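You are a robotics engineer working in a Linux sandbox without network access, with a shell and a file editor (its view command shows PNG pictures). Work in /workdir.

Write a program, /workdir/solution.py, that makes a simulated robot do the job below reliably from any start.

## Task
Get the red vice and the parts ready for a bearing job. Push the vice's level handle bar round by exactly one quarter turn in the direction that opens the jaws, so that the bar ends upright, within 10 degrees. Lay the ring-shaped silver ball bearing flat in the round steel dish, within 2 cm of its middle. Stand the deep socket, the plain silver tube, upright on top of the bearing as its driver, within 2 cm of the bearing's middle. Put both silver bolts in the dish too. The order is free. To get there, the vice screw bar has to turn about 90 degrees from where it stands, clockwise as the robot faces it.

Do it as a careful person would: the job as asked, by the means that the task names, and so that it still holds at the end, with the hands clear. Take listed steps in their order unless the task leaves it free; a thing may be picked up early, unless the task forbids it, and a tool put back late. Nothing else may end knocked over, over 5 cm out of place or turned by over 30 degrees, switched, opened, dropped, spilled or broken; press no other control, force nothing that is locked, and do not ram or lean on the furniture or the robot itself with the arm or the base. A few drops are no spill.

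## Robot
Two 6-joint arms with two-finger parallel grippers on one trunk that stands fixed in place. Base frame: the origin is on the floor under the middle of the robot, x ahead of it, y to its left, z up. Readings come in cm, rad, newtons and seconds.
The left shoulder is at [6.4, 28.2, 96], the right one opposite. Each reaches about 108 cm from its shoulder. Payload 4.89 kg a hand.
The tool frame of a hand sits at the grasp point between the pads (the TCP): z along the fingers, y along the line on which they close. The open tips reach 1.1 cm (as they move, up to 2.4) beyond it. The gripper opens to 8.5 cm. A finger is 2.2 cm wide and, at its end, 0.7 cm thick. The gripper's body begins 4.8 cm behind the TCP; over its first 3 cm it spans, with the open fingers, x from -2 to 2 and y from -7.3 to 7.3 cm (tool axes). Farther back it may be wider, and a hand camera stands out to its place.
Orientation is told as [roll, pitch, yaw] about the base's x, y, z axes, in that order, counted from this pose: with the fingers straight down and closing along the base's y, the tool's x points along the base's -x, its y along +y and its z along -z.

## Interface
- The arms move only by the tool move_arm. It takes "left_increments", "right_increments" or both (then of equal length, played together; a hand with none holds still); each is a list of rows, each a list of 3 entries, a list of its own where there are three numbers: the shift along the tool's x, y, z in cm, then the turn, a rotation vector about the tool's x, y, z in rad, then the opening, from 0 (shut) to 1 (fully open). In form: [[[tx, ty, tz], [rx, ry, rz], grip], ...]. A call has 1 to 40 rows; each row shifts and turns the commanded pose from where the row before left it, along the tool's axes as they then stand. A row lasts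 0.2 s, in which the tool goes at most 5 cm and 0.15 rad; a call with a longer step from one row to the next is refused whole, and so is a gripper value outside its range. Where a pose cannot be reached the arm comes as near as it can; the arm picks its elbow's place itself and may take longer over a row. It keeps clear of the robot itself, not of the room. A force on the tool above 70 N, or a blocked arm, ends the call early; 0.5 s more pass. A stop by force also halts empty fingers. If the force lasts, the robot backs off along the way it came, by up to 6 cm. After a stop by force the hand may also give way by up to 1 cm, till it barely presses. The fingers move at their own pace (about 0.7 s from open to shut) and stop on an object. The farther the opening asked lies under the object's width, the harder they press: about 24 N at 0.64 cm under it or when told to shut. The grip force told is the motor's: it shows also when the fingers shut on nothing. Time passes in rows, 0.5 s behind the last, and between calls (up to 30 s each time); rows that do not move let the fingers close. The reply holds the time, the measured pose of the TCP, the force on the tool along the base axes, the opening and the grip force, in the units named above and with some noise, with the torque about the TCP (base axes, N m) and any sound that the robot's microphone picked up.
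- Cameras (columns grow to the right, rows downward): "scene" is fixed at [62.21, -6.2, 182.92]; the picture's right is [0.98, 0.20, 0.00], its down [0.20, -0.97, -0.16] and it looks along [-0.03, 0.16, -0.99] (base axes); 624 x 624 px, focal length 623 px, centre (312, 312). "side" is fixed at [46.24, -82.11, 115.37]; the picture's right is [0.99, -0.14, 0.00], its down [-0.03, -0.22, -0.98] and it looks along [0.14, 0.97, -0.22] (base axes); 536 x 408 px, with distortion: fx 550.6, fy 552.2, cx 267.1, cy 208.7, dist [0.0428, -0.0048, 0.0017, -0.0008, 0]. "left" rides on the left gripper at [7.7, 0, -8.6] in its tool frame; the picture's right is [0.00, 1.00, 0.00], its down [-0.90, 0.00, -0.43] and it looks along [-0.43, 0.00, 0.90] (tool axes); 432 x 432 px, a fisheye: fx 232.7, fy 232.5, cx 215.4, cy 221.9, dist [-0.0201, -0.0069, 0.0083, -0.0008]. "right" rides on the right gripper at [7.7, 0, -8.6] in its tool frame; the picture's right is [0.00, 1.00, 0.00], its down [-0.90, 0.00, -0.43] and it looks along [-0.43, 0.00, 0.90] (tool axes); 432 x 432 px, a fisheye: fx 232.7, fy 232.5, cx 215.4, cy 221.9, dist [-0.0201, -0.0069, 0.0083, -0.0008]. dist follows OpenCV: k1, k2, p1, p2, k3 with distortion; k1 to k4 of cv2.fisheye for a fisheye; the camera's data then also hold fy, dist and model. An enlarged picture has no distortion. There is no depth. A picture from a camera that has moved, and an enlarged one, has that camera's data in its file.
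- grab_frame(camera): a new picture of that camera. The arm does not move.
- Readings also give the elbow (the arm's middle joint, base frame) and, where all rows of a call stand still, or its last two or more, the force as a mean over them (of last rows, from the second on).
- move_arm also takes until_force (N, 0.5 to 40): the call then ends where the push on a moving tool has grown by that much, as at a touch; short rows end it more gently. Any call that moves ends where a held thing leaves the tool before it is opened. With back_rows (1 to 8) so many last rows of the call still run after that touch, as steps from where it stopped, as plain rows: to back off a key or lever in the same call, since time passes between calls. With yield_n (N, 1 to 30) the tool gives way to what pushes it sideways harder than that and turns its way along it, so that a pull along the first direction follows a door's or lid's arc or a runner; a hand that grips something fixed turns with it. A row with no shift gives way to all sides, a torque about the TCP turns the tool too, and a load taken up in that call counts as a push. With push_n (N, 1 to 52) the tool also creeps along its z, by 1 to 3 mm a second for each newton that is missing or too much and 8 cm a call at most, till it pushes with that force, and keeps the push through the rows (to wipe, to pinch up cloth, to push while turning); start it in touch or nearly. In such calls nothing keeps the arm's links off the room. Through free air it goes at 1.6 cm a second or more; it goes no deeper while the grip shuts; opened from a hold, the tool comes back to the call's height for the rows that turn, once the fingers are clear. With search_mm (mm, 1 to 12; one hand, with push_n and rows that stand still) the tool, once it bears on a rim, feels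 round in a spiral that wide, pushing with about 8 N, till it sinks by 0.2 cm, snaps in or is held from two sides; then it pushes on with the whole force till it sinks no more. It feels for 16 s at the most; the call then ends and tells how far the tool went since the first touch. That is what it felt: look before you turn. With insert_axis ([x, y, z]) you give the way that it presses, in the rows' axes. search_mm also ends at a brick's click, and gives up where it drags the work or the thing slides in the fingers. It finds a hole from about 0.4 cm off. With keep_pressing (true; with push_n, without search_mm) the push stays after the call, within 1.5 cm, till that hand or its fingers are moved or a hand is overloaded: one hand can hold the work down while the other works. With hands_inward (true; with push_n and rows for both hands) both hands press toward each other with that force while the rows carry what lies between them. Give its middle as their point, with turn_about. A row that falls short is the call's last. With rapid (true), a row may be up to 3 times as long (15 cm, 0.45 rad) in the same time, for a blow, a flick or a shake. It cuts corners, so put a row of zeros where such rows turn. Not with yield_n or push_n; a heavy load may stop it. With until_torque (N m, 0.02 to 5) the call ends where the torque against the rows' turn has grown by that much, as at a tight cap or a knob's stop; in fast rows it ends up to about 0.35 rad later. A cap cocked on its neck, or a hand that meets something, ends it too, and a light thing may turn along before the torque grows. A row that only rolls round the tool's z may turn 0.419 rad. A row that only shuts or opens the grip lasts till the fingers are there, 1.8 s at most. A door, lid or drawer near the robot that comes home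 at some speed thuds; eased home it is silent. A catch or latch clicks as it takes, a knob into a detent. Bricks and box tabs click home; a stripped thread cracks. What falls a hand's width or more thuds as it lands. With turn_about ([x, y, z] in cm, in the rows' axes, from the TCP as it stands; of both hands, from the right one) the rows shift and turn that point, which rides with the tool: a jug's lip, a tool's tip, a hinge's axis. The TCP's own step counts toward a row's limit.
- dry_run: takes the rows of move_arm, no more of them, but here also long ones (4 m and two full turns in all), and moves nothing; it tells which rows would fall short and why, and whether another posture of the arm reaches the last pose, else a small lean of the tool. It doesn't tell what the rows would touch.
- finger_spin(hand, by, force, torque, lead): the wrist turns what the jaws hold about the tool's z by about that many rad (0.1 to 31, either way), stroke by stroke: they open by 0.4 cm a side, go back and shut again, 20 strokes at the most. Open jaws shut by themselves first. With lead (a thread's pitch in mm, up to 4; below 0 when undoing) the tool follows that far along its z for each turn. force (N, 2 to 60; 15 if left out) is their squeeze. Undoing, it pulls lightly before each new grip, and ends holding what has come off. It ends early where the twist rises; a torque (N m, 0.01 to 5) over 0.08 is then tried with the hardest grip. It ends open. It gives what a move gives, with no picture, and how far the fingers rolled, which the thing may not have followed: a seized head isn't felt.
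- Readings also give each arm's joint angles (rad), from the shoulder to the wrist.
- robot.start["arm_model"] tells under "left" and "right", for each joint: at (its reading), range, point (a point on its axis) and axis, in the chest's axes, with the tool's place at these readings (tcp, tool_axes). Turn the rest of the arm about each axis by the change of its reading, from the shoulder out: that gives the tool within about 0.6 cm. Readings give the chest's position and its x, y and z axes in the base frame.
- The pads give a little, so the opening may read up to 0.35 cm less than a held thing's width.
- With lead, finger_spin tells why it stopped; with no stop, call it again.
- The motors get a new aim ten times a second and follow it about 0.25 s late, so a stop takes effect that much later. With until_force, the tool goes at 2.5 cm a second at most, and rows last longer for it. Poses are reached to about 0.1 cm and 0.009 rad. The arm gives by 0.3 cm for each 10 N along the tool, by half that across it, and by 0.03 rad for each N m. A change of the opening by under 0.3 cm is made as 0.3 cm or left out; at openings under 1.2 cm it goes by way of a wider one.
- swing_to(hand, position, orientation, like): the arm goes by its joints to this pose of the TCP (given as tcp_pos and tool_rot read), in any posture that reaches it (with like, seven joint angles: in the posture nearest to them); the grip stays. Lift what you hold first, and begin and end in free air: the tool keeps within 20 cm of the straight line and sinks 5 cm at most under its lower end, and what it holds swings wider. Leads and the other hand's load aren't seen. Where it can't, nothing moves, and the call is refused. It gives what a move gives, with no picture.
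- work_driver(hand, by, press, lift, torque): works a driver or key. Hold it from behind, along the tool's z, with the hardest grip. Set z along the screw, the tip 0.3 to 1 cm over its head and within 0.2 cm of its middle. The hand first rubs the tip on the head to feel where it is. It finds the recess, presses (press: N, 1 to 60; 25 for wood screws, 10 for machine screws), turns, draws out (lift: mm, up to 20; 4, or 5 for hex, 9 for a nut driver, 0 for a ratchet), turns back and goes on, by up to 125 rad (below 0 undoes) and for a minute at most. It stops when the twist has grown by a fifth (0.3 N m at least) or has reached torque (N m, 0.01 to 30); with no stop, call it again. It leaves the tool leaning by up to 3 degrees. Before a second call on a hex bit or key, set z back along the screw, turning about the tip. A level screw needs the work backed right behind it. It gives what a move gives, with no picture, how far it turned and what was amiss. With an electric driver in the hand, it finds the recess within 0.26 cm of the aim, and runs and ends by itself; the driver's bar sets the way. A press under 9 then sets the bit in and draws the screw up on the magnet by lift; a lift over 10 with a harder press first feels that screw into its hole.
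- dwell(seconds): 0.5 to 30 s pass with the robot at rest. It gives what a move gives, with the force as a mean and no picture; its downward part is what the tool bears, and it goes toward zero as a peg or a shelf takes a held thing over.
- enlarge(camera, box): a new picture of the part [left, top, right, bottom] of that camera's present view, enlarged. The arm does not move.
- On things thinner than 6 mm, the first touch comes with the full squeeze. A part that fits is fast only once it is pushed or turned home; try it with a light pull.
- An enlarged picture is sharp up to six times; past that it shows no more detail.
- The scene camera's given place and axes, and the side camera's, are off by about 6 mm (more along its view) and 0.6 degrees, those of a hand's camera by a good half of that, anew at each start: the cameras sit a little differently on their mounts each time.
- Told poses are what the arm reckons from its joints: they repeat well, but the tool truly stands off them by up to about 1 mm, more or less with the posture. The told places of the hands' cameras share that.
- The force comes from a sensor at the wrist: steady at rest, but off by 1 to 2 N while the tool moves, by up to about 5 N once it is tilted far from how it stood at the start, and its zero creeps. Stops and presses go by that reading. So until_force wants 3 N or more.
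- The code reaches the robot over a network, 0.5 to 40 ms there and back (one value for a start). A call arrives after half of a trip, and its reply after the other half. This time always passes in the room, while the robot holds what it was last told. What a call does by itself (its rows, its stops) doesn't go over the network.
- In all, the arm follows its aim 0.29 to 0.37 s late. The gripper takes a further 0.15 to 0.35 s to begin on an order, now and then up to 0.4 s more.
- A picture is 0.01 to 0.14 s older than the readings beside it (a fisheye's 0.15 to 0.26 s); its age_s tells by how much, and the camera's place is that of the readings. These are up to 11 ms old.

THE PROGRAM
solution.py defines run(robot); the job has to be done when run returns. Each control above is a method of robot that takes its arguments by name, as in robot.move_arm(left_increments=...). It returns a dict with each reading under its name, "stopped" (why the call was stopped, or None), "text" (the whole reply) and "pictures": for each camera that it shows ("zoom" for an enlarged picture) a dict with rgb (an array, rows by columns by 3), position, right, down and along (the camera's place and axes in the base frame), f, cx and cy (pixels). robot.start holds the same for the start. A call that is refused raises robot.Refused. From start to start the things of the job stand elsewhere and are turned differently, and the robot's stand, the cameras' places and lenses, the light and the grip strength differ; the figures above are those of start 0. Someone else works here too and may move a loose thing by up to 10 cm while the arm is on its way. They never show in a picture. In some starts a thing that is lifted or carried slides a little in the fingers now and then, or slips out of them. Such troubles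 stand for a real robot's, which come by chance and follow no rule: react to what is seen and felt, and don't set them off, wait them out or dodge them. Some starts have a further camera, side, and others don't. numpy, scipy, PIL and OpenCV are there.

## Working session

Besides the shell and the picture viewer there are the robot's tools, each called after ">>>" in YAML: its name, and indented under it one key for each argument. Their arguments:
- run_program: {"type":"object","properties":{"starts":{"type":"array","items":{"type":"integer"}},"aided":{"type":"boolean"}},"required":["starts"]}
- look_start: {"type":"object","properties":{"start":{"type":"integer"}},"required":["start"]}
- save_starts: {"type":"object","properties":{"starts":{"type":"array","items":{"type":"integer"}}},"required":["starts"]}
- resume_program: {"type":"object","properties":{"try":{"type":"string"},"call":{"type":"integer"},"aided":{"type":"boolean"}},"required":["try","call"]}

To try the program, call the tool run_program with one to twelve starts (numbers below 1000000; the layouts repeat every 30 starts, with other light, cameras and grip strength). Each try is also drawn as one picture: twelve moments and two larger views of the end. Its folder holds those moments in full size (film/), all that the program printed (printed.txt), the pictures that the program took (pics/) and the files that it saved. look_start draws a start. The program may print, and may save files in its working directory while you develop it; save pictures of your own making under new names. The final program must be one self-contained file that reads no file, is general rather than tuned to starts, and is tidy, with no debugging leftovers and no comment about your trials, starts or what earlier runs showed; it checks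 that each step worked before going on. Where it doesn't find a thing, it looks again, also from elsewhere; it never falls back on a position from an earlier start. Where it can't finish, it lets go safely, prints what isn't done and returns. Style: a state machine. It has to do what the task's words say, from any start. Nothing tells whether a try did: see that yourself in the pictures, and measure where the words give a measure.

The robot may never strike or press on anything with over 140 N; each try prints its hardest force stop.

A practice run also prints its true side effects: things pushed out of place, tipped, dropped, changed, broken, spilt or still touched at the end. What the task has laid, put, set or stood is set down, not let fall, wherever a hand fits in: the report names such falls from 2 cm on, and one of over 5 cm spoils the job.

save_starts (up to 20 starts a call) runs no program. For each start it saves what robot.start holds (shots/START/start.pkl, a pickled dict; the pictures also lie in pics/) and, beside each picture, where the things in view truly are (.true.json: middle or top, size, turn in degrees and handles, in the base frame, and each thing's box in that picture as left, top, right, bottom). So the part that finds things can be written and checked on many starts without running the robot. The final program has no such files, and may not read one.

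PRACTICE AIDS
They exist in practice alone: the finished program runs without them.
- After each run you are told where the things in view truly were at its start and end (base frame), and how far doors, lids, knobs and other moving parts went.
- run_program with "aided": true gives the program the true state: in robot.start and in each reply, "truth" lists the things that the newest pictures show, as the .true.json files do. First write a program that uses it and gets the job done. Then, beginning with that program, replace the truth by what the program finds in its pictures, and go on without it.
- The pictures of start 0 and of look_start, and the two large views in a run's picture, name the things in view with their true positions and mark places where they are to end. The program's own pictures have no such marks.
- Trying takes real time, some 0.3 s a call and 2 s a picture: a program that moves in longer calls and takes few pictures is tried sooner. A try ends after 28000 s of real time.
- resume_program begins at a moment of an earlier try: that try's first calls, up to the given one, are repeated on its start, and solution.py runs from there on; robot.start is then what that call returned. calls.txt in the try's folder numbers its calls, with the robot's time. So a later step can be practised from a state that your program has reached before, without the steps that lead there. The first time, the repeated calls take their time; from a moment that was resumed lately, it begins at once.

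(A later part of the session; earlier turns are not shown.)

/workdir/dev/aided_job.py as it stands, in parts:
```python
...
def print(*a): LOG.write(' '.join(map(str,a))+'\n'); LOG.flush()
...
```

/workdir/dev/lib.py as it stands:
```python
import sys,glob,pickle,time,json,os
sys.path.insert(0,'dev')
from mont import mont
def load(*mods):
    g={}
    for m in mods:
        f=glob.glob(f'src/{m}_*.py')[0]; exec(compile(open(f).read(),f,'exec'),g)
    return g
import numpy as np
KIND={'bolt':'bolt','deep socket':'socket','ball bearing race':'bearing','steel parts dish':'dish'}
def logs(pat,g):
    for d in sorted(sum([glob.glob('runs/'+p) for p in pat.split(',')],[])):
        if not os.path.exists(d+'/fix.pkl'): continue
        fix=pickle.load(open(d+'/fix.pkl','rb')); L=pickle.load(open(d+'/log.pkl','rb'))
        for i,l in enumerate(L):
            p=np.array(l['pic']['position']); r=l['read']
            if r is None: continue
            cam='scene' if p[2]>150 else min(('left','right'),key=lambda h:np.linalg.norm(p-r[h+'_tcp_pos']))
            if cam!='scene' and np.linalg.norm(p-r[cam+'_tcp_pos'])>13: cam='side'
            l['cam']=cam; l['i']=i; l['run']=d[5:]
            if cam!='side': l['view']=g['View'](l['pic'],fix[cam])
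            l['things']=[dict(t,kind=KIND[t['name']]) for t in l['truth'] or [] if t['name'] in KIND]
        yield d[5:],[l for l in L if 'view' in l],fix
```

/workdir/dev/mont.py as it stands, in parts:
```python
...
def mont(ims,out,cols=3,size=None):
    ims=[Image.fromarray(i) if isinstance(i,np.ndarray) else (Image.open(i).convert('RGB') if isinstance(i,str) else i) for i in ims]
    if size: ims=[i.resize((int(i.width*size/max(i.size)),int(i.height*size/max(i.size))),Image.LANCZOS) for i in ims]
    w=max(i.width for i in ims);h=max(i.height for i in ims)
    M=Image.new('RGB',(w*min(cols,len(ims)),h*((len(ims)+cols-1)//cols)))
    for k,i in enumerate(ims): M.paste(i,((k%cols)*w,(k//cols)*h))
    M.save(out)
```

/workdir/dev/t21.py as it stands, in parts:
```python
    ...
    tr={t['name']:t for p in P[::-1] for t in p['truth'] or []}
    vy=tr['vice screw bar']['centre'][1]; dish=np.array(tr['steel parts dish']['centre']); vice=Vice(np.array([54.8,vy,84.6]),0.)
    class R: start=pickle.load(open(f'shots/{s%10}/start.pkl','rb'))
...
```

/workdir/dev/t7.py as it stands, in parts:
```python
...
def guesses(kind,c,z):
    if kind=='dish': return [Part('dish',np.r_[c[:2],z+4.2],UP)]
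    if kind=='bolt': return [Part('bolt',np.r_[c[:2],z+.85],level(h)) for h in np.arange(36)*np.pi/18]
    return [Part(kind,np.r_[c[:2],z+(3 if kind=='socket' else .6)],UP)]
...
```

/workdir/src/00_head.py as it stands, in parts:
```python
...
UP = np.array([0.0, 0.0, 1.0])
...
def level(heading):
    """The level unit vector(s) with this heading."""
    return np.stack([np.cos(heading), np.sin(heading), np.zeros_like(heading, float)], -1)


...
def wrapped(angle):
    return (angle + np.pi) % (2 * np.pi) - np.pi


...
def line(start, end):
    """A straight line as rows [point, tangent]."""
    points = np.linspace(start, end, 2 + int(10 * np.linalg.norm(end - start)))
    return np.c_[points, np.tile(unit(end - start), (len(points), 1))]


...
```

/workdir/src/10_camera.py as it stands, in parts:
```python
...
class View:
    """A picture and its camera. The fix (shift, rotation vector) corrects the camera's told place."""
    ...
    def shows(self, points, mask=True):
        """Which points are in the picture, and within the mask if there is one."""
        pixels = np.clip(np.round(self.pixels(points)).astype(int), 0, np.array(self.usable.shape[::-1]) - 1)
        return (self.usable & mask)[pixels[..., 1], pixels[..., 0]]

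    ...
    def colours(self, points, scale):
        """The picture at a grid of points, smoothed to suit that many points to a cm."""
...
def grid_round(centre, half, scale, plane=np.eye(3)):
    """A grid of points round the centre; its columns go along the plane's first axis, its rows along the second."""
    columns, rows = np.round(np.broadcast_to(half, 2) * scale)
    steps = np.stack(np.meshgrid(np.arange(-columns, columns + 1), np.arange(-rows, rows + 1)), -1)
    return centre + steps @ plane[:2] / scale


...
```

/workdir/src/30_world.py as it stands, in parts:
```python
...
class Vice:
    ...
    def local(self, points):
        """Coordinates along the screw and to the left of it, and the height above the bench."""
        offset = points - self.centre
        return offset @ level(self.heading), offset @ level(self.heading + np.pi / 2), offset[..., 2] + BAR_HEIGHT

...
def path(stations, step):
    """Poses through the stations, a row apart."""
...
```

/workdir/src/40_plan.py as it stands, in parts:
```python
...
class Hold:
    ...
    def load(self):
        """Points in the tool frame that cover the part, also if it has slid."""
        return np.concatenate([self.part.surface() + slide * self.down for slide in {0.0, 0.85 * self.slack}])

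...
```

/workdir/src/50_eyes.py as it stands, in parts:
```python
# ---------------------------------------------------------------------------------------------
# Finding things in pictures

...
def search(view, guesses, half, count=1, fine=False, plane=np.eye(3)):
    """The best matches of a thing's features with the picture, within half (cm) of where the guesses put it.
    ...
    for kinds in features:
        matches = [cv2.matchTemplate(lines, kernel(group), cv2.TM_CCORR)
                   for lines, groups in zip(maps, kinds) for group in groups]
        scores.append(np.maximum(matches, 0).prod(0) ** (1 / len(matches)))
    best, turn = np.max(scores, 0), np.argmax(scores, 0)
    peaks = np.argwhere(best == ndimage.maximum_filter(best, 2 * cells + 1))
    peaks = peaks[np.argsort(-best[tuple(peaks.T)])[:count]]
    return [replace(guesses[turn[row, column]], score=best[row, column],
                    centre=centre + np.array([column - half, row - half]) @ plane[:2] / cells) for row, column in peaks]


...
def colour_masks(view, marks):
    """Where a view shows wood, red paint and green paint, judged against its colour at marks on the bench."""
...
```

View /tmp/a.png

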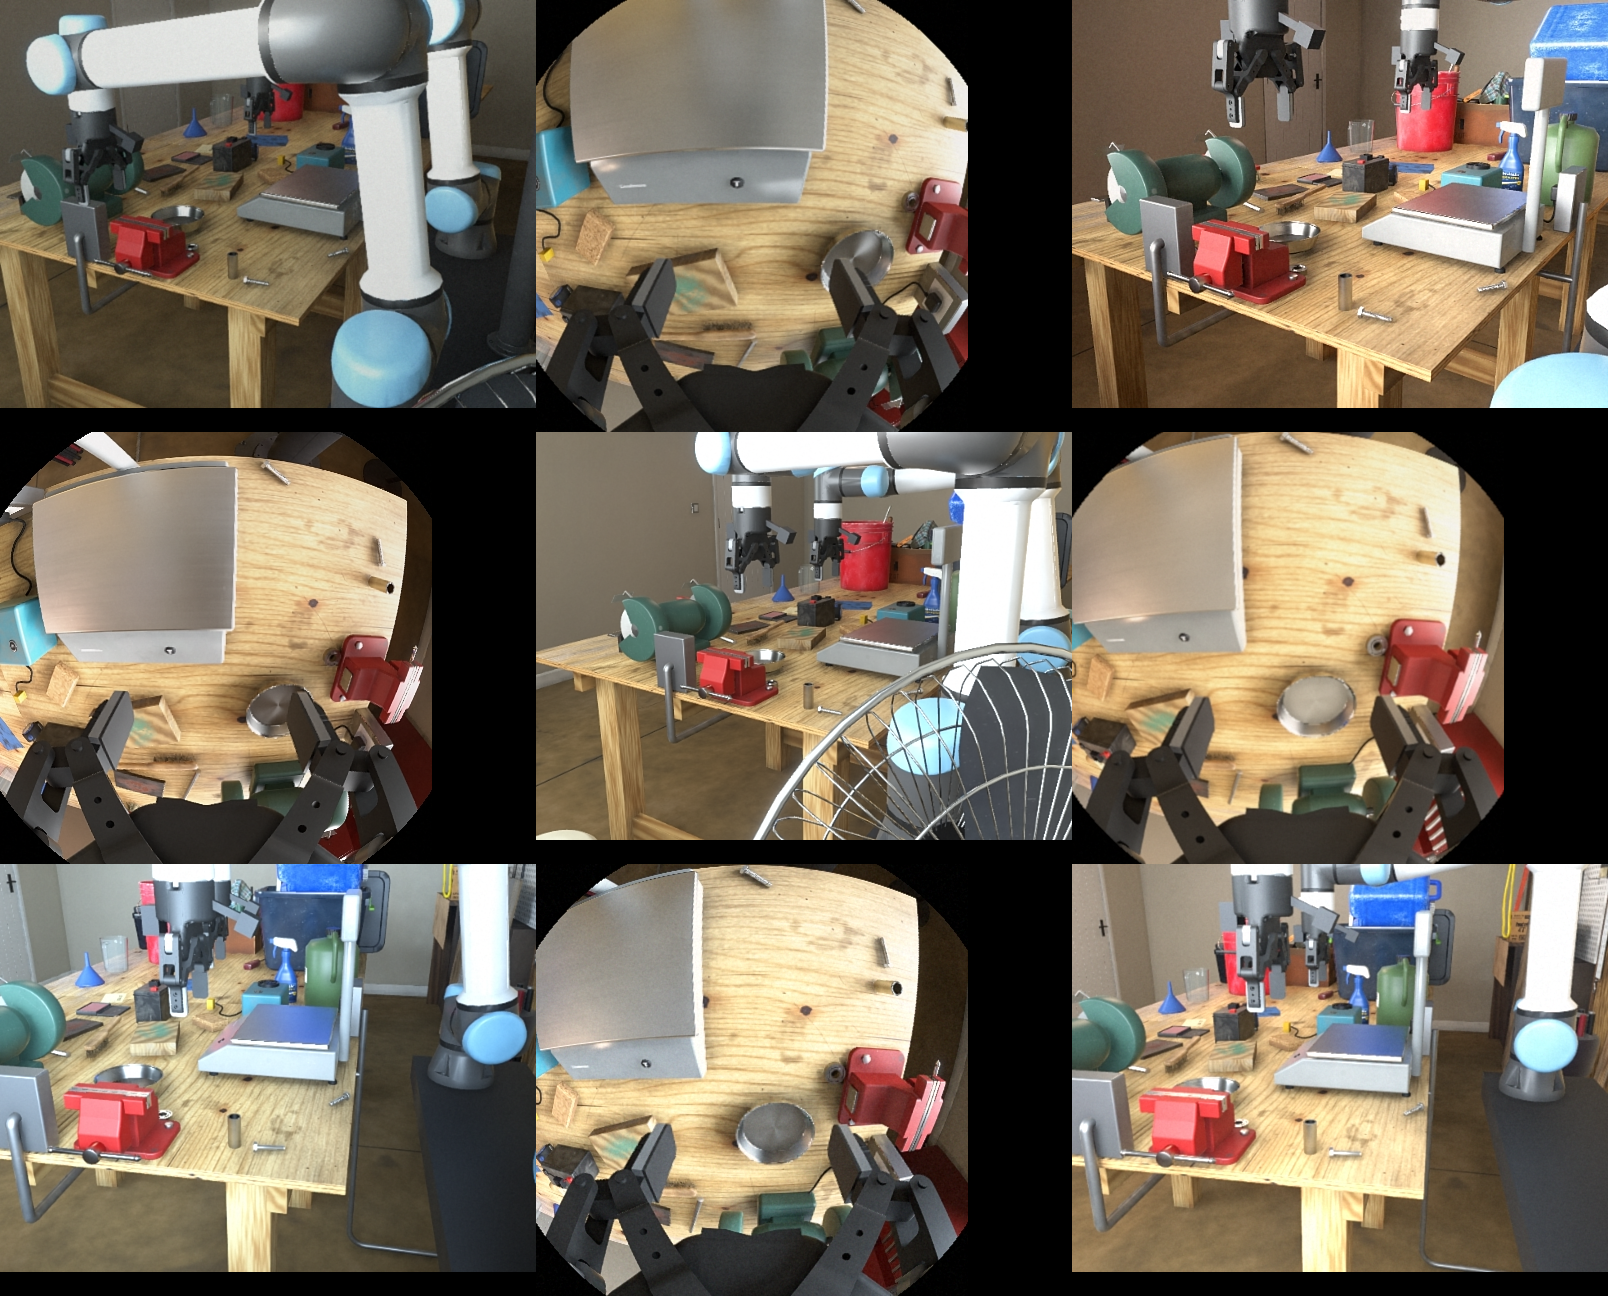

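```bash
cd /workdir; head -c 3500 runs/022_start23/calls.txt | cut -c1-220; echo; cat runs/022_start23/printed.txt; tail -5 runs/022_start23/calls.txt | cut -c1-200; python - <<'E'
import pickle,numpy as np
s=pickle.load(open('shots/23/start.pkl','rb'))
print(s['arm_model']['right']); print(s['right_elbow'],s['right_joint angles'],s['right_tcp_pos'],s['right_tool_rot'])
E
```

```text
1 1.6 s move_arm
2 3.5 s move_arm
3 4.9 s move_arm
4 6.7 s move_arm
5 6.7 s grab_frame
6 8.2 s move_arm
7 10.4 s move_arm
8 10.4 s grab_frame
9 14.0 s move_arm
10 14.0 s grab_frame
11 19.8 s move_arm
12 19.8 s grab_frame
13 23.2 s move_arm
14 23.2 s grab_frame
15 24.4 s move_arm
16 26.6 s move_arm
17 28.0 s move_arm
18 30.2 s move_arm
19 30.2 s grab_frame
20 33.8 s move_arm
21 33.9 s grab_frame
22 39.6 s move_arm
23 39.7 s grab_frame
24 43.1 s move_arm
25 43.1 s grab_frame
26 44.3 s move_arm
27 46.5 s move_arm
28 46.5 s enlarge
29 46.5 s enlarge
30 46.5 s enlarge
31 46.6 s enlarge
32 46.6 s enlarge
33 46.6 s enlarge
34 53.3 s enlarge
35 55.4 s move_arm
36 57.5 s move_arm
37 57.6 s enlarge
38 58.9 s move_arm
39 61.1 s move_arm
40 61.1 s grab_frame
41 61.2 s enlarge
42 62.3 s enlarge
43 62.5 s enlarge
44 63.2 s enlarge
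45 64.3 s enlarge
46 65.3 s enlarge
47 66.5 s enlarge
48 67.6 s enlarge
49 68.6 s enlarge
50 69.6 s enlarge
51 70.5 s enlarge
52 71.4 s enlarge
53 72.3 s enlarge
54 73.3 s enlarge
55 74.2 s enlarge
56 75.3 s enlarge
57 76.4 s enlarge
58 77.4 s enlarge
59 78.6 s enlarge
60 101.9 s move_arm
61 104.1 s move_arm
62 104.1 s enlarge
63 104.5 s enlarge
64 104.8 s enlarge
65 105.2 s enlarge
66 105.7 s enlarge
67 110.5 s move_arm
68 114.5 s move_arm
69 116.6 s move_arm
70 118.0 s move_arm
71 121.0 s move_arm
72 124.4 s move_arm
73 124.4 s enlarge
74 124.6 s enlarge
75 125.2 s enlarge
76 126.0 s enlarge
77 126.7 s enlarge
78 127.5 s enlarge
79 128.0 s enlarge
80 129.2 s enlarge
81 130.5 s enlarge
82 131.7 s enlarge
83 133.1 s enlarge
84 134.3 s enlarge
85 135.3 s enlarge
86 136.4 s enlarge
87 137.6 s enlarge
88 138.7 s enlarge
89 139.8 s enlarge
90 140.8 s enlarge
91 142.0 s enlarge
92 143.0 s enlarge
93 144.1 s enlarge
94 145.1 s enlarge
95 165.6 s move_arm
96 167.8 s move_arm
97 167.8 s enlarge
98 168.2 s enlarge
99 168.7 s enlarge
100 168.9 s enlarge
101 169.2 s enlarge
102 169.6 s enlarge
103 169.9 s enlarge
104 170.3 s enlarge
105 170.7 s enlarge
106 175.4 s move_arm
107 179.2 s move_arm
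108 182.0 s move_arm
109 183.4 s move_arm
110 186.4 s move_arm
111 190.2 s move_arm
112 190.2 s enlarge
113 190.4 s enlarge
114 191.1 s enlarge
115 191.7 s enlarge
116 192.3 s enlarge
117 193.0 s enlarge
118 193.6 s enlarge
119 194.2 s enlarge
120 195.1 s enlarge
121 195.9 s enlarge
122 196.7 s enlarge
123 197.7 s enlarge
124 198.8 s enlarge
125 199.8 s enlarge
126 200.7 s enlarge
127 201.6 s enlarge
128 202.7 s enlarge
129 203.7 s enlarge
130 204.8 s enlarge
131 205.8 s enlarge
132 206.8 s enlarge
133 207.7 s enlarge
134 231.5 s move_arm
135 233.7 s move_arm
136 233.7 s enlarge
137 234.1 s enlarge
138 234.6 s enlarge
139 234.9 s enlarge
140 235.3 s enlarge
141 235.7 s enlarge
142 236.2 s enlarge
143 236.7 s enlarge
144 241.8 s move_arm
145 246.1 s move_arm
146 247.5 s move_arm
147 250.5 s move_arm
148 253.9 s move_arm
149 253.9 s enlarge
150 254.1 s enlarge
151 254.8 s enlarge
152 255.5 s enlarge
153 256.1 s enlarge
154 256.7 s enlarge
155 257.3 s enlarge
156 258.4 s enlarge
157 259.4 s enlarge
158 260.2 s enlarge
159 261.6 s enlarge
160 262.7 s enlarge
161 263.8 s enlarge
162 265.0 s enlarge
163 266.3 s enlarge
164 267.4 s enlarge
165 268.5 s enlarge
166 269.5 s enlarge
167 270.8 s enlarge
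168 271.8 s enlarge
169 273.0 s enlarge
170 273.7 s enlarge
171 289.6 s move_arm
172 291.8 s move_arm
173 291.8 s enlarge
174 292.1 s enlarge
175 292.5 s enlarge
176 292.6 s enlarge
177 292.9 s enlarge
178 293.1 s enlarge
179 293.3 s enlarge
180 293.6 s enla

Not done: the vice's bar upright; both bolts in the dish; the bearing in the middle of the dish; the socket upright on the bearing.
177 292.9 s enlarge
178 293.1 s enlarge
179 293.3 s enlarge
180 293.6 s enlarge
181 297.0 s move_arm
{'at': [-0.14748, 0.19373, 0.0, 1.5523, 1.74638, 1.57237, -0.14957], 'range': [[-2.96706, 2.96706], [-1.65806, 1.95477], [0.0, 0.0], [0.03491, 2.86234], [-1.15192, 4.76475], [-2.96706, 2.96706], [-3.05433, 3.05433]], 'point': [[6.0, -42.0, 0.0], [8.03, -28.35, 0.0], [8.03, -28.35, 0.0], [14.2, -42.51, 41.7], [52.38, -48.18, 34.86], [54.25, -35.62, 34.86], [64.14, -37.1, 24.87]], 'axis': [[0.0, 0.0, 1.0], [0.1469, 0.9892, 0.0], [0.0, 0.0, 0.0], [0.1469, 0.9892, 0.0], [-0.1469, -0.9892, 0.0], [-0.9892, 0.1469, -0.0002], [-0.0001, -0.0016, -1.0]], 'slides': [False, False, False, False, False, False, False], 'tcp': [64.14, -37.12, 10.66], 'tool_axes': [[-1.0, -0.0022, 0.0001], [-0.0022, 1.0, -0.0016], [-0.0001, -0.0016, -1.0]]}
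[14.19, -42.51, 137.7] [-0.147, 0.194, 0.0, 1.552, 1.747, 1.573, -0.15] [64.14, -37.1, 106.66] [-0.002, 0.0, 0.002]
```

```bash
cd /workdir; cp -r src dev/src_022; cat > dev/t50.py <<'E'
import sys; sys.path.insert(0,'dev')
from env import *
import inspect
src=open('src/50_eyes.py').read().replace("centre=centre + np.array([column - half","centre=guesses[turn[row, column]].centre + np.array([column - half")
exec(src,G); globals().update(G)
for d in sorted(glob.glob('shots/*'),key=lambda d:int(d[6:])):
    s=pickle.load(open(d+'/start.pkl','rb')); view=View(s['pictures']['scene'])
    t=json.load(open(d+'/pics/000_scene.true.json')); t=t if isinstance(t,list) else t['things']
    bar=[x for x in t if x['name']=='vice screw bar']
    grid=grid_round(np.array([60,0,87.]),(50,100),1)
    red=view.shows(grid,colour_masks(view,grid)['red'])
    labels,n=ndimage.label(ndimage.binary_closing(red,iterations=3))
    out=[]
    for k in range(1,n+1):
        a=(labels==k).sum()
        if a<40: continue
        m=grid[labels==k].mean(0); m[2]=84.6
        t0=time.time()
        gs=[Vice(m-10*level(h),h) for h in np.radians(np.arange(-120,121,4))]
        v=search(view,gs,4,3)
        out.append('area %d mid %s: '%(a,np.round(m[:2]))+' | '.join('%s h%.0f s%.2f'%(np.round(x.centre[:2],1),np.degrees(x.heading),x.score) for x in v)+' %.1fs'%(time.time()-t0))
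    print(d,bar and bar[0]['centre'],*out)
E
python dev/t50.py
```

```text
shots/0 [55.0, 12.0, 84.6] area 251 mid [65. 12.]: [67.7 -0.8] h88 s0.48 | [68.4  0.5] h88 s0.46 | [68.2  0.7] h100 s0.45 0.3s
shots/1 [55.0, 7.0, 84.6] area 284 mid [67.  6.]: [70.1 -7.9] h88 s0.53 | [70.5 -6.2] h88 s0.50 | [70.2 -6.2] h96 s0.48 0.3s
shots/2 [55.0, 12.0, 84.6] area 262 mid [66. 11.]: [68.9 -2.5] h88 s0.48 | [68.6 -2.4] h100 s0.47 | [69.2 -0.9] h88 s0.46 0.3s
shots/3 [55.0, 7.0, 84.6] area 273 mid [67.  6.]: [70.2 -7.2] h88 s0.54 | [70.9 -5.6] h88 s0.49 | [70.9 16.4] h-88 s0.42 0.3s
shots/4 [55.0, 7.0, 84.6] area 267 mid [66.  7.]: [68.4 -5.6] h92 s0.46 | [69.5 -3.8] h100 s0.44 | [69.8 -3.9] h92 s0.44 0.3s
shots/5 [55.0, 12.0, 84.6] area 277 mid [66. 12.]: [68.  -2.2] h88 s0.44 | [59.7  9.9] h-4 s0.40 | [56.1 12.5] h-4 s0.40 0.3s area 57 mid [15. 59.]: [13.9 49.5] h92 s0.21 | [10.1 62.5] h-32 s0.07 | [11.4 47. ] h52 s0.05 0.4s
shots/6 [55.0, 12.0, 84.6] area 279 mid [65. 11.]: [69.1 -1.9] h88 s0.51 | [69.1 -0.2] h88 s0.49 | [69.1 21.4] h-88 s0.40 0.4s
shots/7 [55.0, 12.0, 84.6] area 246 mid [65. 11.]: [67.2 -2. ] h92 s0.47 | [67.3 -1.9] h100 s0.46 | [67.5 -0.3] h92 s0.44 0.3s
shots/8 [55.0, 12.0, 84.6] area 276 mid [67. 12.]: [70.1  0.6] h88 s0.42 | [69.1 -0.9] h88 s0.39 | [59.8 15.3] h-8 s0.31 0.4s area 195 mid [27. 65.]: [22.9 59.3] h40 s0.37 | [18.7 61.8] h44 s0.33 | [19.2 71.5] h-16 s0.24 0.3s
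shots/9 [55.0, 7.0, 84.6] area 255 mid [66.  6.]: [69.3 -8.1] h88 s0.45 | [69.6 -5.8] h88 s0.44 | [69. -8.] h100 s0.44 0.4s
shots/10 [55.0, 12.0, 84.6] area 249 mid [65. 13.]: [67.6 -0.6] h88 s0.47 | [67.4 -0.4] h100 s0.46 | [67.7  0.8] h92 s0.44 0.4s
shots/11 [55.0, 12.0, 84.6] area 259 mid [66. 14.]: [69.2  1.8] h88 s0.45 | [68.9  1.9] h100 s0.44 | [70.6 -0.2] h92 s0.42 0.3s
shots/12 [55.0, 17.0, 84.6] area 244 mid [66. 16.]: [67.9  3.5] h88 s0.50 | [68.6  4.8] h88 s0.49 | [54.9 16.8] h0 s0.45 0.3s
shots/13 [55.0, 12.0, 84.6] area 258 mid [66. 13.]: [71.3 -0.9] h96 s0.42 | [69.6 -0.8] h100 s0.41 | [72.   1.6] h100 s0.40 0.3s
shots/14 [55.0, 7.0, 84.6] area 221 mid [65.  7.]: [65.3 -6.3] h92 s0.47 | [66.6 -6.2] h84 s0.45 | [65.6 -4.6] h88 s0.44 0.3s
shots/15 [55.0, 7.0, 84.6] area 247 mid [67.  5.]: [70.  -8.1] h88 s0.47 | [70.5 -6.3] h100 s0.40 | [70.4 16.6] h-88 s0.36 0.3s area 53 mid [20. 52.]: [13.1 42.1] h44 s0.20 | [ 9.3 43.6] h40 s0.17 | [10.3 44.3] h48 s0.17 0.3s
shots/16 [55.0, 12.0, 84.6] area 252 mid [66. 12.]: [69.5 -1. ] h88 s0.43 | [69.3 -0.9] h100 s0.42 | [69.3  0.8] h100 s0.38 0.3s
shots/17 [55.0, 12.0, 84.6] area 274 mid [65. 12.]: [68.3 -0.7] h88 s0.37 | [54.4 14.7] h-8 s0.35 | [59.  14.7] h-4 s0.35 0.3s
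shots/18 [55.0, 12.0, 84.6] area 243 mid [65. 12.]: [69.6 -2. ] h92 s0.45 | [68.2 -0.3] h84 s0.41 | [55.  12.3] h0 s0.39 0.3s area 255 mid [17. 65.]: [12.1 61.8] h36 s0.28 | [12.7 60.7] h32 s0.26 | [11.8 66.4] h-20 s0.19 0.3s
shots/19 [55.0, 17.0, 84.6] area 274 mid [67. 16.]: [70.6  2.6] h88 s0.51 | [70.4  2.7] h100 s0.49 | [70.7  4.3] h92 s0.48 0.3s
shots/22 [50.9, -26.9, 84.6] area 264 mid [ 59. -34.]: [ 50.7 -26.7] h-48 s0.48 | [ 53.8 -31.1] h-40 s0.44 | [ 50.6 -30.9] h-32 s0.31 0.4s
shots/23 [72.0, 15.0, 84.6] area 271 mid [71.  2.]: [71.4 13.7] h-92 s0.46 | [69.8 -9.3] h92 s0.44 | [60.4 -0.9] h-4 s0.42 0.4s
shots/52 [50.9, -26.9, 84.6] area 245 mid [ 60. -34.]: [ 51.6 -25.7] h-48 s0.40 | [ 51.6 -42.7] h36 s0.33 | [ 55. -30.] h-48 s0.32 0.4s
shots/53 [72.0, 15.0, 84.6] area 260 mid [71.  3.]: [71.7 13.5] h-92 s0.52 | [73.4  8.8] h-96 s0.39 | [74.   8.9] h-92 s0.39 0.4s
shots/82 [50.9, -26.9, 84.6] area 234 mid [ 58. -34.]: [ 54.4 -30.4] h-44 s0.41 | [ 49.8 -26.4] h-44 s0.39 | [ 50.3 -42.1] h40 s0.36 0.5s
shots/83 [72.0, 15.0, 84.6] area 291 mid [72.  4.]: [77.5 10.6] h-100 s0.48 | [73.5 14.7] h-92 s0.48 | [73.8 -7.9] h96 s0.46 0.3s
shots/112 [50.9, -26.9, 84.6] area 264 mid [ 59. -34.]: [ 52.  -30.2] h-44 s0.40 | [ 53.1 -29. ] h-36 s0.39 | [ 50.2 -26.1] h-48 s0.38 0.4s
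shots/113 [72.0, 15.0, 84.6] area 243 mid [71.  5.]: [71.6 15.8] h-88 s0.51 | [71.7 11.5] h-92 s0.45 | [71.1 -6.7] h100 s0.40 0.4s
shots/142 [50.9, -26.9, 84.6] area 248 mid [ 58. -35.]: [ 53.9 -31.8] h-44 s0.41 | [ 51.1 -43.9] h40 s0.37 | [ 50.4 -27. ] h-48 s0.35 0.3s
shots/143 [72.0, 15.0, 84.6] area 252 mid [70.  3.]: [70.8 -8.8] h92 s0.37 | [60.5  1.5] h8 s0.36 | [73.8 10.5] h-88 s0.36 0.3s
```

```bash
cd /workdir; cat > dev/t51.py <<'E'
import sys; sys.path.insert(0,'dev')
from env import *
from PIL import Image
ims=[]
for k in (0,1,8,13,17,22,23,143):
    d='shots/%d'%k
    s=pickle.load(open(d+'/start.pkl','rb')); view=View(s['pictures']['scene'])
    t=json.load(open(d+'/pics/000_scene.true.json')); t=t if isinstance(t,list) else t['things']
    bar=[x for x in t if x['name']=='vice screw bar'][0]; h=np.arctan2(bar['axis'][1],bar['axis'][0])
    c=np.array(bar['centre'])+10*level(h); c[2]=91.7
    g=grid_round(c,15,12,np.array([level(h),level(h+np.pi/2)]))
    im=view.colours(g,12).astype(np.uint8).copy()
    for a in range(0,21,2): cv2.line(im,((a+5)*12,0),((a+5)*12,10+10*(a%10==0)),(0,0,255),1)
    ims.append(im)
mont(ims,'/tmp/a.png',4)
E
python dev/t51.py
```

```text
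(no output)
```

View /tmp/a.png

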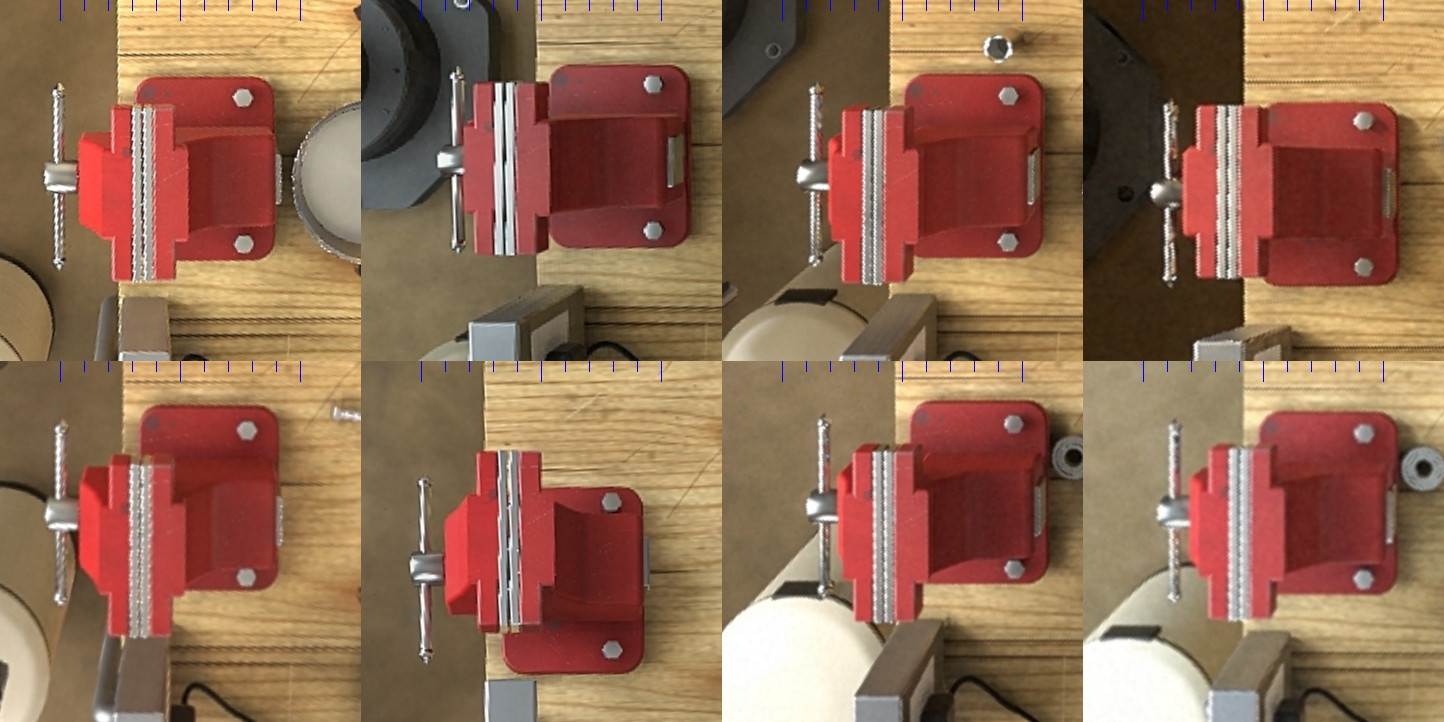

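```bash
cd /workdir; cat > dev/t52.py <<'E'
import sys; sys.path.insert(0,'dev')
from env import *
VICE_PAINT = [(4.6, 5.8, 7.0, 1), (6.6, 7.8, 7.0, -1), (8.6, 9.8, 7.0, 1), (12.0, 16.0, 3.0, 1), (-2.0, 0.0, 7.0, -1)]
def spot(view,bench=80):
    scale=2
    grid=grid_round(np.array([60,0,bench+11.7]),(50,90),scale)
    red=view.shows(grid,colour_masks(view,grid)['red']).astype(np.float32)
    patch=grid_round(np.zeros(3),11,scale); best=[]
    for h in np.radians(np.arange(0,360,5)):
        vice=Vice(-7*level(h),h); along,left,_=vice.local(patch); score=1
        for near,far,half,sign in VICE_PAINT:
            k=((along>near)&(along<far)&(abs(left)<half)).astype(np.float32)
            score=score*cv2.matchTemplate(red if sign>0 else 1-red,k/k.sum(),cv2.TM_CCORR)
        r,c=np.unravel_index(score.argmax(),score.shape)
        best.append(Vice(np.r_[(grid[r+22,c+22]+vice.centre)[:2],bench+4.6],wrapped(h),0,score.max()))
    return best
for d in sorted(glob.glob('shots/*'),key=lambda d:int(d[6:])):
    s=pickle.load(open(d+'/start.pkl','rb'))
    t=json.load(open(d+'/pics/000_scene.true.json')); t=t if isinstance(t,list) else t['things']
    bar=[x for x in t if x['name']=='vice screw bar']; out=[]
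    for cam in ('scene','left','right'):
        t0=time.time(); b=spot(View(s['pictures'][cam])); v=max(b,key=lambda v:v.score); o=max([x.score for x in b if abs(wrapped(x.heading-v.heading))>.5])
        out.append('%s h%.0f s%.2f/%.2f'%(np.round(v.centre[:2],1),np.degrees(v.heading),v.score,o))
    print(d,bar and bar[0]['centre'][:2],' | '.join(out),'%.1fs'%(time.time()-t0))
E
python dev/t52.py
```

```text
shots/0 [55.0, 12.0] [55.  12.5] h0 s0.96/0.22 | [55. 14.] h0 s0.78/0.70 | [54.5  6.6] h-5 s0.56/0.48 0.2s
shots/1 [55.0, 7.0] [55.  6.] h0 s0.93/0.25 | [55.   9.4] h5 s0.61/0.50 | [70. -0.] h-180 s0.44/0.31 0.2s
shots/2 [55.0, 12.0] [55.5 11. ] h0 s0.96/0.20 | [70. 14.] h-180 s0.72/0.50 | [70.7  4. ] h-145 s0.17/0.17 0.3s
shots/3 [55.0, 7.0] [55.5  7. ] h0 s0.96/0.24 | [70.   8.5] h-180 s0.52/0.23 | [70.  3.] h-180 s0.62/0.45 0.3s
shots/4 [55.0, 7.0] [55.   7.5] h0 s0.96/0.20 | [70.5  7.5] h-180 s0.86/0.58 | [70.   1.4] h175 s0.64/0.29 0.3s
shots/5 [55.0, 12.0] [55.5 12. ] h0 s0.97/0.24 | [70.  13.5] h-180 s0.38/0.18 | [74.4 -8.3] h-170 s0.01/0.01 0.3s
shots/6 [55.0, 12.0] [54. 12.] h0 s0.96/0.24 | [55. 14.] h0 s0.85/0.60 | [70.   6.9] h175 s0.64/0.29 0.4s
shots/7 [55.0, 12.0] [55.5 12. ] h0 s1.00/0.25 | [55.  13.5] h0 s0.91/0.33 | [70.  6.] h-180 s0.59/0.42 0.3s
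shots/8 [55.0, 12.0] [55.5 13.5] h0 s1.00/0.23 | [70.5 12. ] h-180 s0.95/0.41 | [70.5  9.4] h175 s0.72/0.32 0.3s
shots/9 [55.0, 7.0] [55.5  7. ] h0 s0.98/0.20 | [55.  9.] h0 s0.83/0.63 | [70.5  3.4] h175 s0.72/0.31 0.3s
shots/10 [55.0, 12.0] [55.  13.5] h0 s1.00/0.24 | [70.  11.9] h175 s0.95/0.26 | [54.4  5.5] h-30 s0.23/0.18 0.2s
shots/11 [55.0, 12.0] [55.5 14.5] h0 s0.98/0.23 | [55.  14.5] h0 s0.73/0.44 | [56.9 -8.9] h20 s0.03/0.03 0.3s
shots/12 [55.0, 17.0] [55. 17.] h0 s1.00/0.19 | [70.  17.4] h175 s0.75/0.22 | [53.8 10.5] h-35 s0.34/0.22 0.3s
shots/13 [55.0, 12.0] [55.  13.5] h0 s0.96/0.22 | [70. 14.] h-180 s0.26/0.19 | [70.   8.4] h175 s0.72/0.30 0.3s
shots/14 [55.0, 7.0] [55.   7.5] h0 s1.00/0.59 | [55.   8.5] h0 s0.93/0.58 | [ 68.  -16.5] h90 s0.10/0.10 0.3s
shots/15 [55.0, 7.0] [56.5  5. ] h0 s0.98/0.20 | [54.5 11. ] h0 s0.82/0.45 | [70.5  4.4] h175 s0.78/0.31 0.2s
shots/16 [55.0, 12.0] [55. 12.] h0 s0.93/0.22 | [70. 14.] h-180 s0.71/0.53 | [70.5  8.5] h-180 s0.73/0.33 0.2s
shots/17 [55.0, 12.0] [54.5 12. ] h0 s0.99/0.22 | [70.5 12.5] h-180 s0.89/0.25 | [70.   8.5] h-180 s0.70/0.34 0.2s
shots/18 [55.0, 12.0] [54.5 12. ] h0 s0.98/0.29 | [55.5 14.5] h0 s0.82/0.31 | [69.   8.5] h-180 s0.74/0.30 0.3s
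shots/19 [55.0, 17.0] [56.  16.5] h0 s0.96/0.21 | [55. 19.] h0 s0.91/0.41 | [55. 12.] h0 s0.62/0.61 0.3s
shots/22 [50.9, -26.9] [ 51.6 -26.6] h-45 s0.98/0.22 | [ 62.9 -35.9] h135 s0.79/0.21 | [ 45.  -30.3] h-55 s0.22/0.19 0.3s
shots/23 [72.0, 15.0] [71.  13.5] h-90 s1.00/0.23 | [72.  -0.5] h90 s0.80/0.24 | [ 69.1 -19. ] h95 s0.20/0.14 0.3s
shots/52 [50.9, -26.9] [ 52.1 -26.1] h-45 s1.00/0.22 | [59.4 26.1] h135 s0.69/0.26 | [ 44.4 -33.5] h-30 s0.29/0.24 0.3s
shots/53 [72.0, 15.0] [71.5 13.5] h-90 s0.93/0.21 | [66.  15.5] h-90 s0.34/0.23 | [ 66.5 -16.5] h90 s0.39/0.21 0.3s
shots/82 [50.9, -26.9] [ 50.6 -26.6] h-45 s1.00/0.22 | [ 62.4 -36.9] h135 s0.83/0.23 | [ 49.6 -28.1] h-45 s0.68/0.26 0.3s
shots/83 [72.0, 15.0] [72.5 14.5] h-90 s0.96/0.23 | [58.9  4. ] h30 s0.25/0.20 | [ 68. -14.] h90 s0.29/0.20 0.4s
shots/112 [50.9, -26.9] [ 50.6 -26.6] h-45 s1.00/0.20 | [57.4 23.6] h135 s0.78/0.24 | [ 47.  -30.8] h-55 s0.40/0.27 0.3s
shots/113 [72.0, 15.0] [71.5 15.5] h-90 s0.98/0.21 | [67.5  0. ] h90 s0.35/0.30 | [ 68. -14.] h90 s0.27/0.20 0.3s
shots/142 [50.9, -26.9] [ 50.6 -27.6] h-45 s1.00/0.21 | [57.9 23.1] h135 s0.88/0.22 | [ 43.1 -30.1] h-45 s0.33/0.23 0.3s
shots/143 [72.0, 15.0] [71.5 14. ] h-90 s0.96/0.22 | [58.4  4. ] h30 s0.32/0.27 | [ 66.5 -18. ] h90 s0.37/0.26 0.2s
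```

```bash
cd /workdir; cat > dev/t52.py <<'E'
import sys; sys.path.insert(0,'dev')
from env import *
VICE_PAINT = [(4.6, 5.8, 11.7, True), (6.6, 7.8, 11.7, False), (8.6, 9.8, 11.7, True), (14.0, 18.0, 1.6, True), (-4.0, 0.0, 1.6, False)]
def spot(view,bench=80):
    scale=2
    grid=grid_round(np.array([60,0,bench]),(50,90),scale)
    red=colour_masks(view,grid)['red']
    maps=[view.shows(grid+height*UP,red==painted).astype(np.float32) for _,_,height,painted in VICE_PAINT]
    patch=grid_round(np.zeros(3),13,scale); best=[]
    for h in np.radians(np.arange(0,360,5)):
        vice=Vice(-7*level(h),h); along,left,_=vice.local(patch); score=1
        for (near,far,_,_),m in zip(VICE_PAINT,maps):
            k=((along>near)&(along<far)&(abs(left)<7)).astype(np.float32)
            score=score*cv2.matchTemplate(m,k/k.sum(),cv2.TM_CCORR)
        r,c=np.unravel_index(score.argmax(),score.shape)
        best.append(Vice(np.r_[(grid[r+26,c+26]+vice.centre)[:2],bench+4.6],wrapped(h),0,score.max()))
    return best
for d in sorted(glob.glob('shots/*'),key=lambda d:int(d[6:])):
    s=pickle.load(open(d+'/start.pkl','rb'))
    t=json.load(open(d+'/pics/000_scene.true.json')); t=t if isinstance(t,list) else t['things']
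    bar=[x for x in t if x['name']=='vice screw bar']; out=[]
    for cam,z in (('scene',80),('scene',76),('left',80),('right',80)):
        t0=time.time(); b=spot(View(s['pictures'][cam]),z); v=max(b,key=lambda v:v.score); o=max([x.score for x in b if abs(wrapped(x.heading-v.heading))>.5])
        out.append('%s h%.0f s%.2f/%.2f'%(np.round(v.centre[:2]),np.degrees(v.heading),v.score,o))
    print(d,bar and bar[0]['centre'][:2],' | '.join(out),'%.1fs'%(time.time()-t0))
E
python dev/t52.py
```

```text
shots/0 [55.0, 12.0] [55. 12.] h0 s0.90/0.18 | [54. 14.] h0 s0.95/0.19 | [56. 12.] h-5 s0.98/0.19 | [55.  8.] h-5 s0.57/0.20 0.3s
shots/1 [55.0, 7.0] [55.  6.] h0 s0.71/0.23 | [53.  6.] h0 s0.74/0.24 | [55.  7.] h0 s0.93/0.16 | [55.  2.] h-5 s0.48/0.18 0.3s
shots/2 [55.0, 12.0] [56. 11.] h0 s0.90/0.16 | [55. 12.] h0 s0.94/0.18 | [56. 12.] h0 s0.96/0.20 | [62. -8.] h70 s0.15/0.11 0.3s
shots/3 [55.0, 7.0] [56.  7.] h0 s0.78/0.21 | [54.  8.] h0 s0.84/0.22 | [61. 20.] h-85 s0.18/0.17 | [55.  8.] h0 s0.96/0.17 0.4s
shots/4 [55.0, 7.0] [55.  8.] h0 s0.87/0.19 | [54.  8.] h0 s0.89/0.21 | [56.  7.] h0 s0.96/0.24 | [56.  6.] h-5 s0.75/0.19 0.4s
shots/5 [55.0, 12.0] [56. 12.] h0 s0.92/0.22 | [56. 14.] h0 s0.93/0.21 | [56. 12.] h0 s0.42/0.11 | [ 63. -14.] h70 s0.01/0.01 0.4s
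shots/6 [55.0, 12.0] [54. 12.] h0 s0.87/0.21 | [52. 12.] h0 s0.90/0.24 | [56. 11.] h0 s0.99/0.18 | [56. 11.] h-5 s0.74/0.18 0.4s
shots/7 [55.0, 12.0] [56. 12.] h0 s0.90/0.21 | [56. 12.] h0 s0.93/0.23 | [55. 11.] h0 s0.96/0.19 | [56.  9.] h-5 s0.56/0.20 0.3s
shots/8 [55.0, 12.0] [56. 14.] h0 s0.92/0.20 | [54. 15.] h0 s0.94/0.22 | [56. 12.] h0 s0.87/0.22 | [56. 12.] h-5 s0.85/0.19 0.4s
shots/9 [55.0, 7.0] [56.  7.] h0 s0.90/0.16 | [55.  7.] h0 s0.93/0.17 | [55.  7.] h0 s0.96/0.20 | [56.  6.] h-5 s0.76/0.20 0.3s
shots/10 [55.0, 12.0] [55. 14.] h0 s0.90/0.21 | [56. 14.] h0 s0.92/0.20 | [56. 12.] h0 s0.59/0.17 | [64. -7.] h80 s0.16/0.12 0.3s
shots/11 [55.0, 12.0] [56. 14.] h0 s0.92/0.17 | [54. 15.] h0 s0.94/0.18 | [56. 12.] h0 s0.98/0.20 | [ 73. -10.] h115 s0.08/0.04 0.3s
shots/12 [55.0, 17.0] [55. 16.] h0 s0.91/0.17 | [54. 18.] h0 s0.93/0.19 | [56. 18.] h0 s0.40/0.17 | [67.  2.] h100 s0.17/0.16 0.3s
shots/13 [55.0, 12.0] [55. 13.] h0 s0.85/0.21 | [54. 13.] h0 s0.76/0.22 | [49. 11.] h10 s0.17/0.15 | [56. 14.] h0 s0.82/0.19 0.3s
shots/14 [55.0, 7.0] [55.  8.] h0 s0.92/0.20 | [57.  7.] h-5 s0.95/0.20 | [55.  6.] h0 s0.94/0.19 | [ 63. -15.] h80 s0.15/0.13 0.3s
shots/15 [55.0, 7.0] [56.  5.] h0 s0.90/0.16 | [56.  6.] h0 s0.93/0.18 | [55.  7.] h0 s0.93/0.17 | [56.  8.] h0 s0.76/0.18 0.3s
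shots/16 [55.0, 12.0] [55. 12.] h0 s0.79/0.19 | [54. 12.] h0 s0.88/0.21 | [55. 12.] h0 s0.96/0.17 | [56. 14.] h0 s0.79/0.20 0.3s
shots/17 [55.0, 12.0] [54. 12.] h0 s0.92/0.19 | [54. 14.] h0 s0.94/0.21 | [56. 12.] h0 s0.48/0.16 | [56. 13.] h0 s0.83/0.17 0.3s
shots/18 [55.0, 12.0] [54. 12.] h0 s0.89/0.16 | [54. 12.] h0 s0.92/0.17 | [56. 12.] h0 s0.96/0.18 | [55. 13.] h0 s0.91/0.17 0.3s
shots/19 [55.0, 17.0] [56. 16.] h0 s0.87/0.21 | [54. 17.] h0 s0.94/0.21 | [55. 17.] h0 s0.94/0.22 | [56. 18.] h0 s0.96/0.17 0.3s
shots/22 [50.9, -26.9] [ 52. -27.] h-45 s0.94/0.19 | [ 50. -28.] h-45 s0.96/0.20 | [64. 22.] h135 s0.81/0.58 | [ 43. -34.] h-30 s0.14/0.13 0.4s
shots/23 [72.0, 15.0] [71. 14.] h-90 s0.91/0.22 | [74. 15.] h-90 s0.92/0.22 | [73. 14.] h-95 s0.38/0.23 | [ 72. -14.] h90 s0.12/0.09 0.4s
shots/52 [50.9, -26.9] [ 52. -26.] h-45 s0.94/0.17 | [ 52. -26.] h-45 s0.96/0.17 | [60. 27.] h135 s0.76/0.50 | [ 46. -31.] h-35 s0.22/0.19 0.3s
shots/53 [72.0, 15.0] [72. 14.] h-90 s0.85/0.19 | [74. 14.] h-90 s0.93/0.19 | [70. 15.] h-90 s0.42/0.17 | [ 71. -16.] h100 s0.16/0.15 0.3s
shots/82 [50.9, -26.9] [ 51. -27.] h-45 s0.92/0.20 | [ 51. -27.] h-45 s0.94/0.19 | [ 52. -27.] h-45 s0.56/0.44 | [ 50. -28.] h-45 s0.69/0.22 0.3s
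shots/83 [72.0, 15.0] [74. 14.] h-90 s0.93/0.18 | [76. 15.] h-90 s0.97/0.19 | [67. 15.] h-95 s0.19/0.17 | [ 68. -14.] h90 s0.19/0.18 0.3s
shots/112 [50.9, -26.9] [ 51. -27.] h-45 s0.92/0.19 | [ 50. -26.] h-45 s0.94/0.19 | [62. 28.] h135 s1.00/0.91 | [ 50. -29.] h-45 s0.38/0.19 0.3s
shots/113 [72.0, 15.0] [72. 16.] h-90 s0.89/0.16 | [72. 16.] h-90 s0.90/0.18 | [70. 15.] h-90 s0.49/0.23 | [ 68. -14.] h90 s0.19/0.18 0.3s
shots/142 [50.9, -26.9] [ 51. -28.] h-45 s0.94/0.19 | [ 51. -27.] h-45 s0.94/0.20 | [59. 25.] h135 s1.00/0.80 | [ 49. -30.] h-50 s0.23/0.20 0.3s
shots/143 [72.0, 15.0] [72. 14.] h-90 s0.87/0.20 | [72. 15.] h-90 s0.92/0.21 | [71. 15.] h-95 s0.38/0.22 | [69. -8.] h70 s0.16/0.16 0.3s
```

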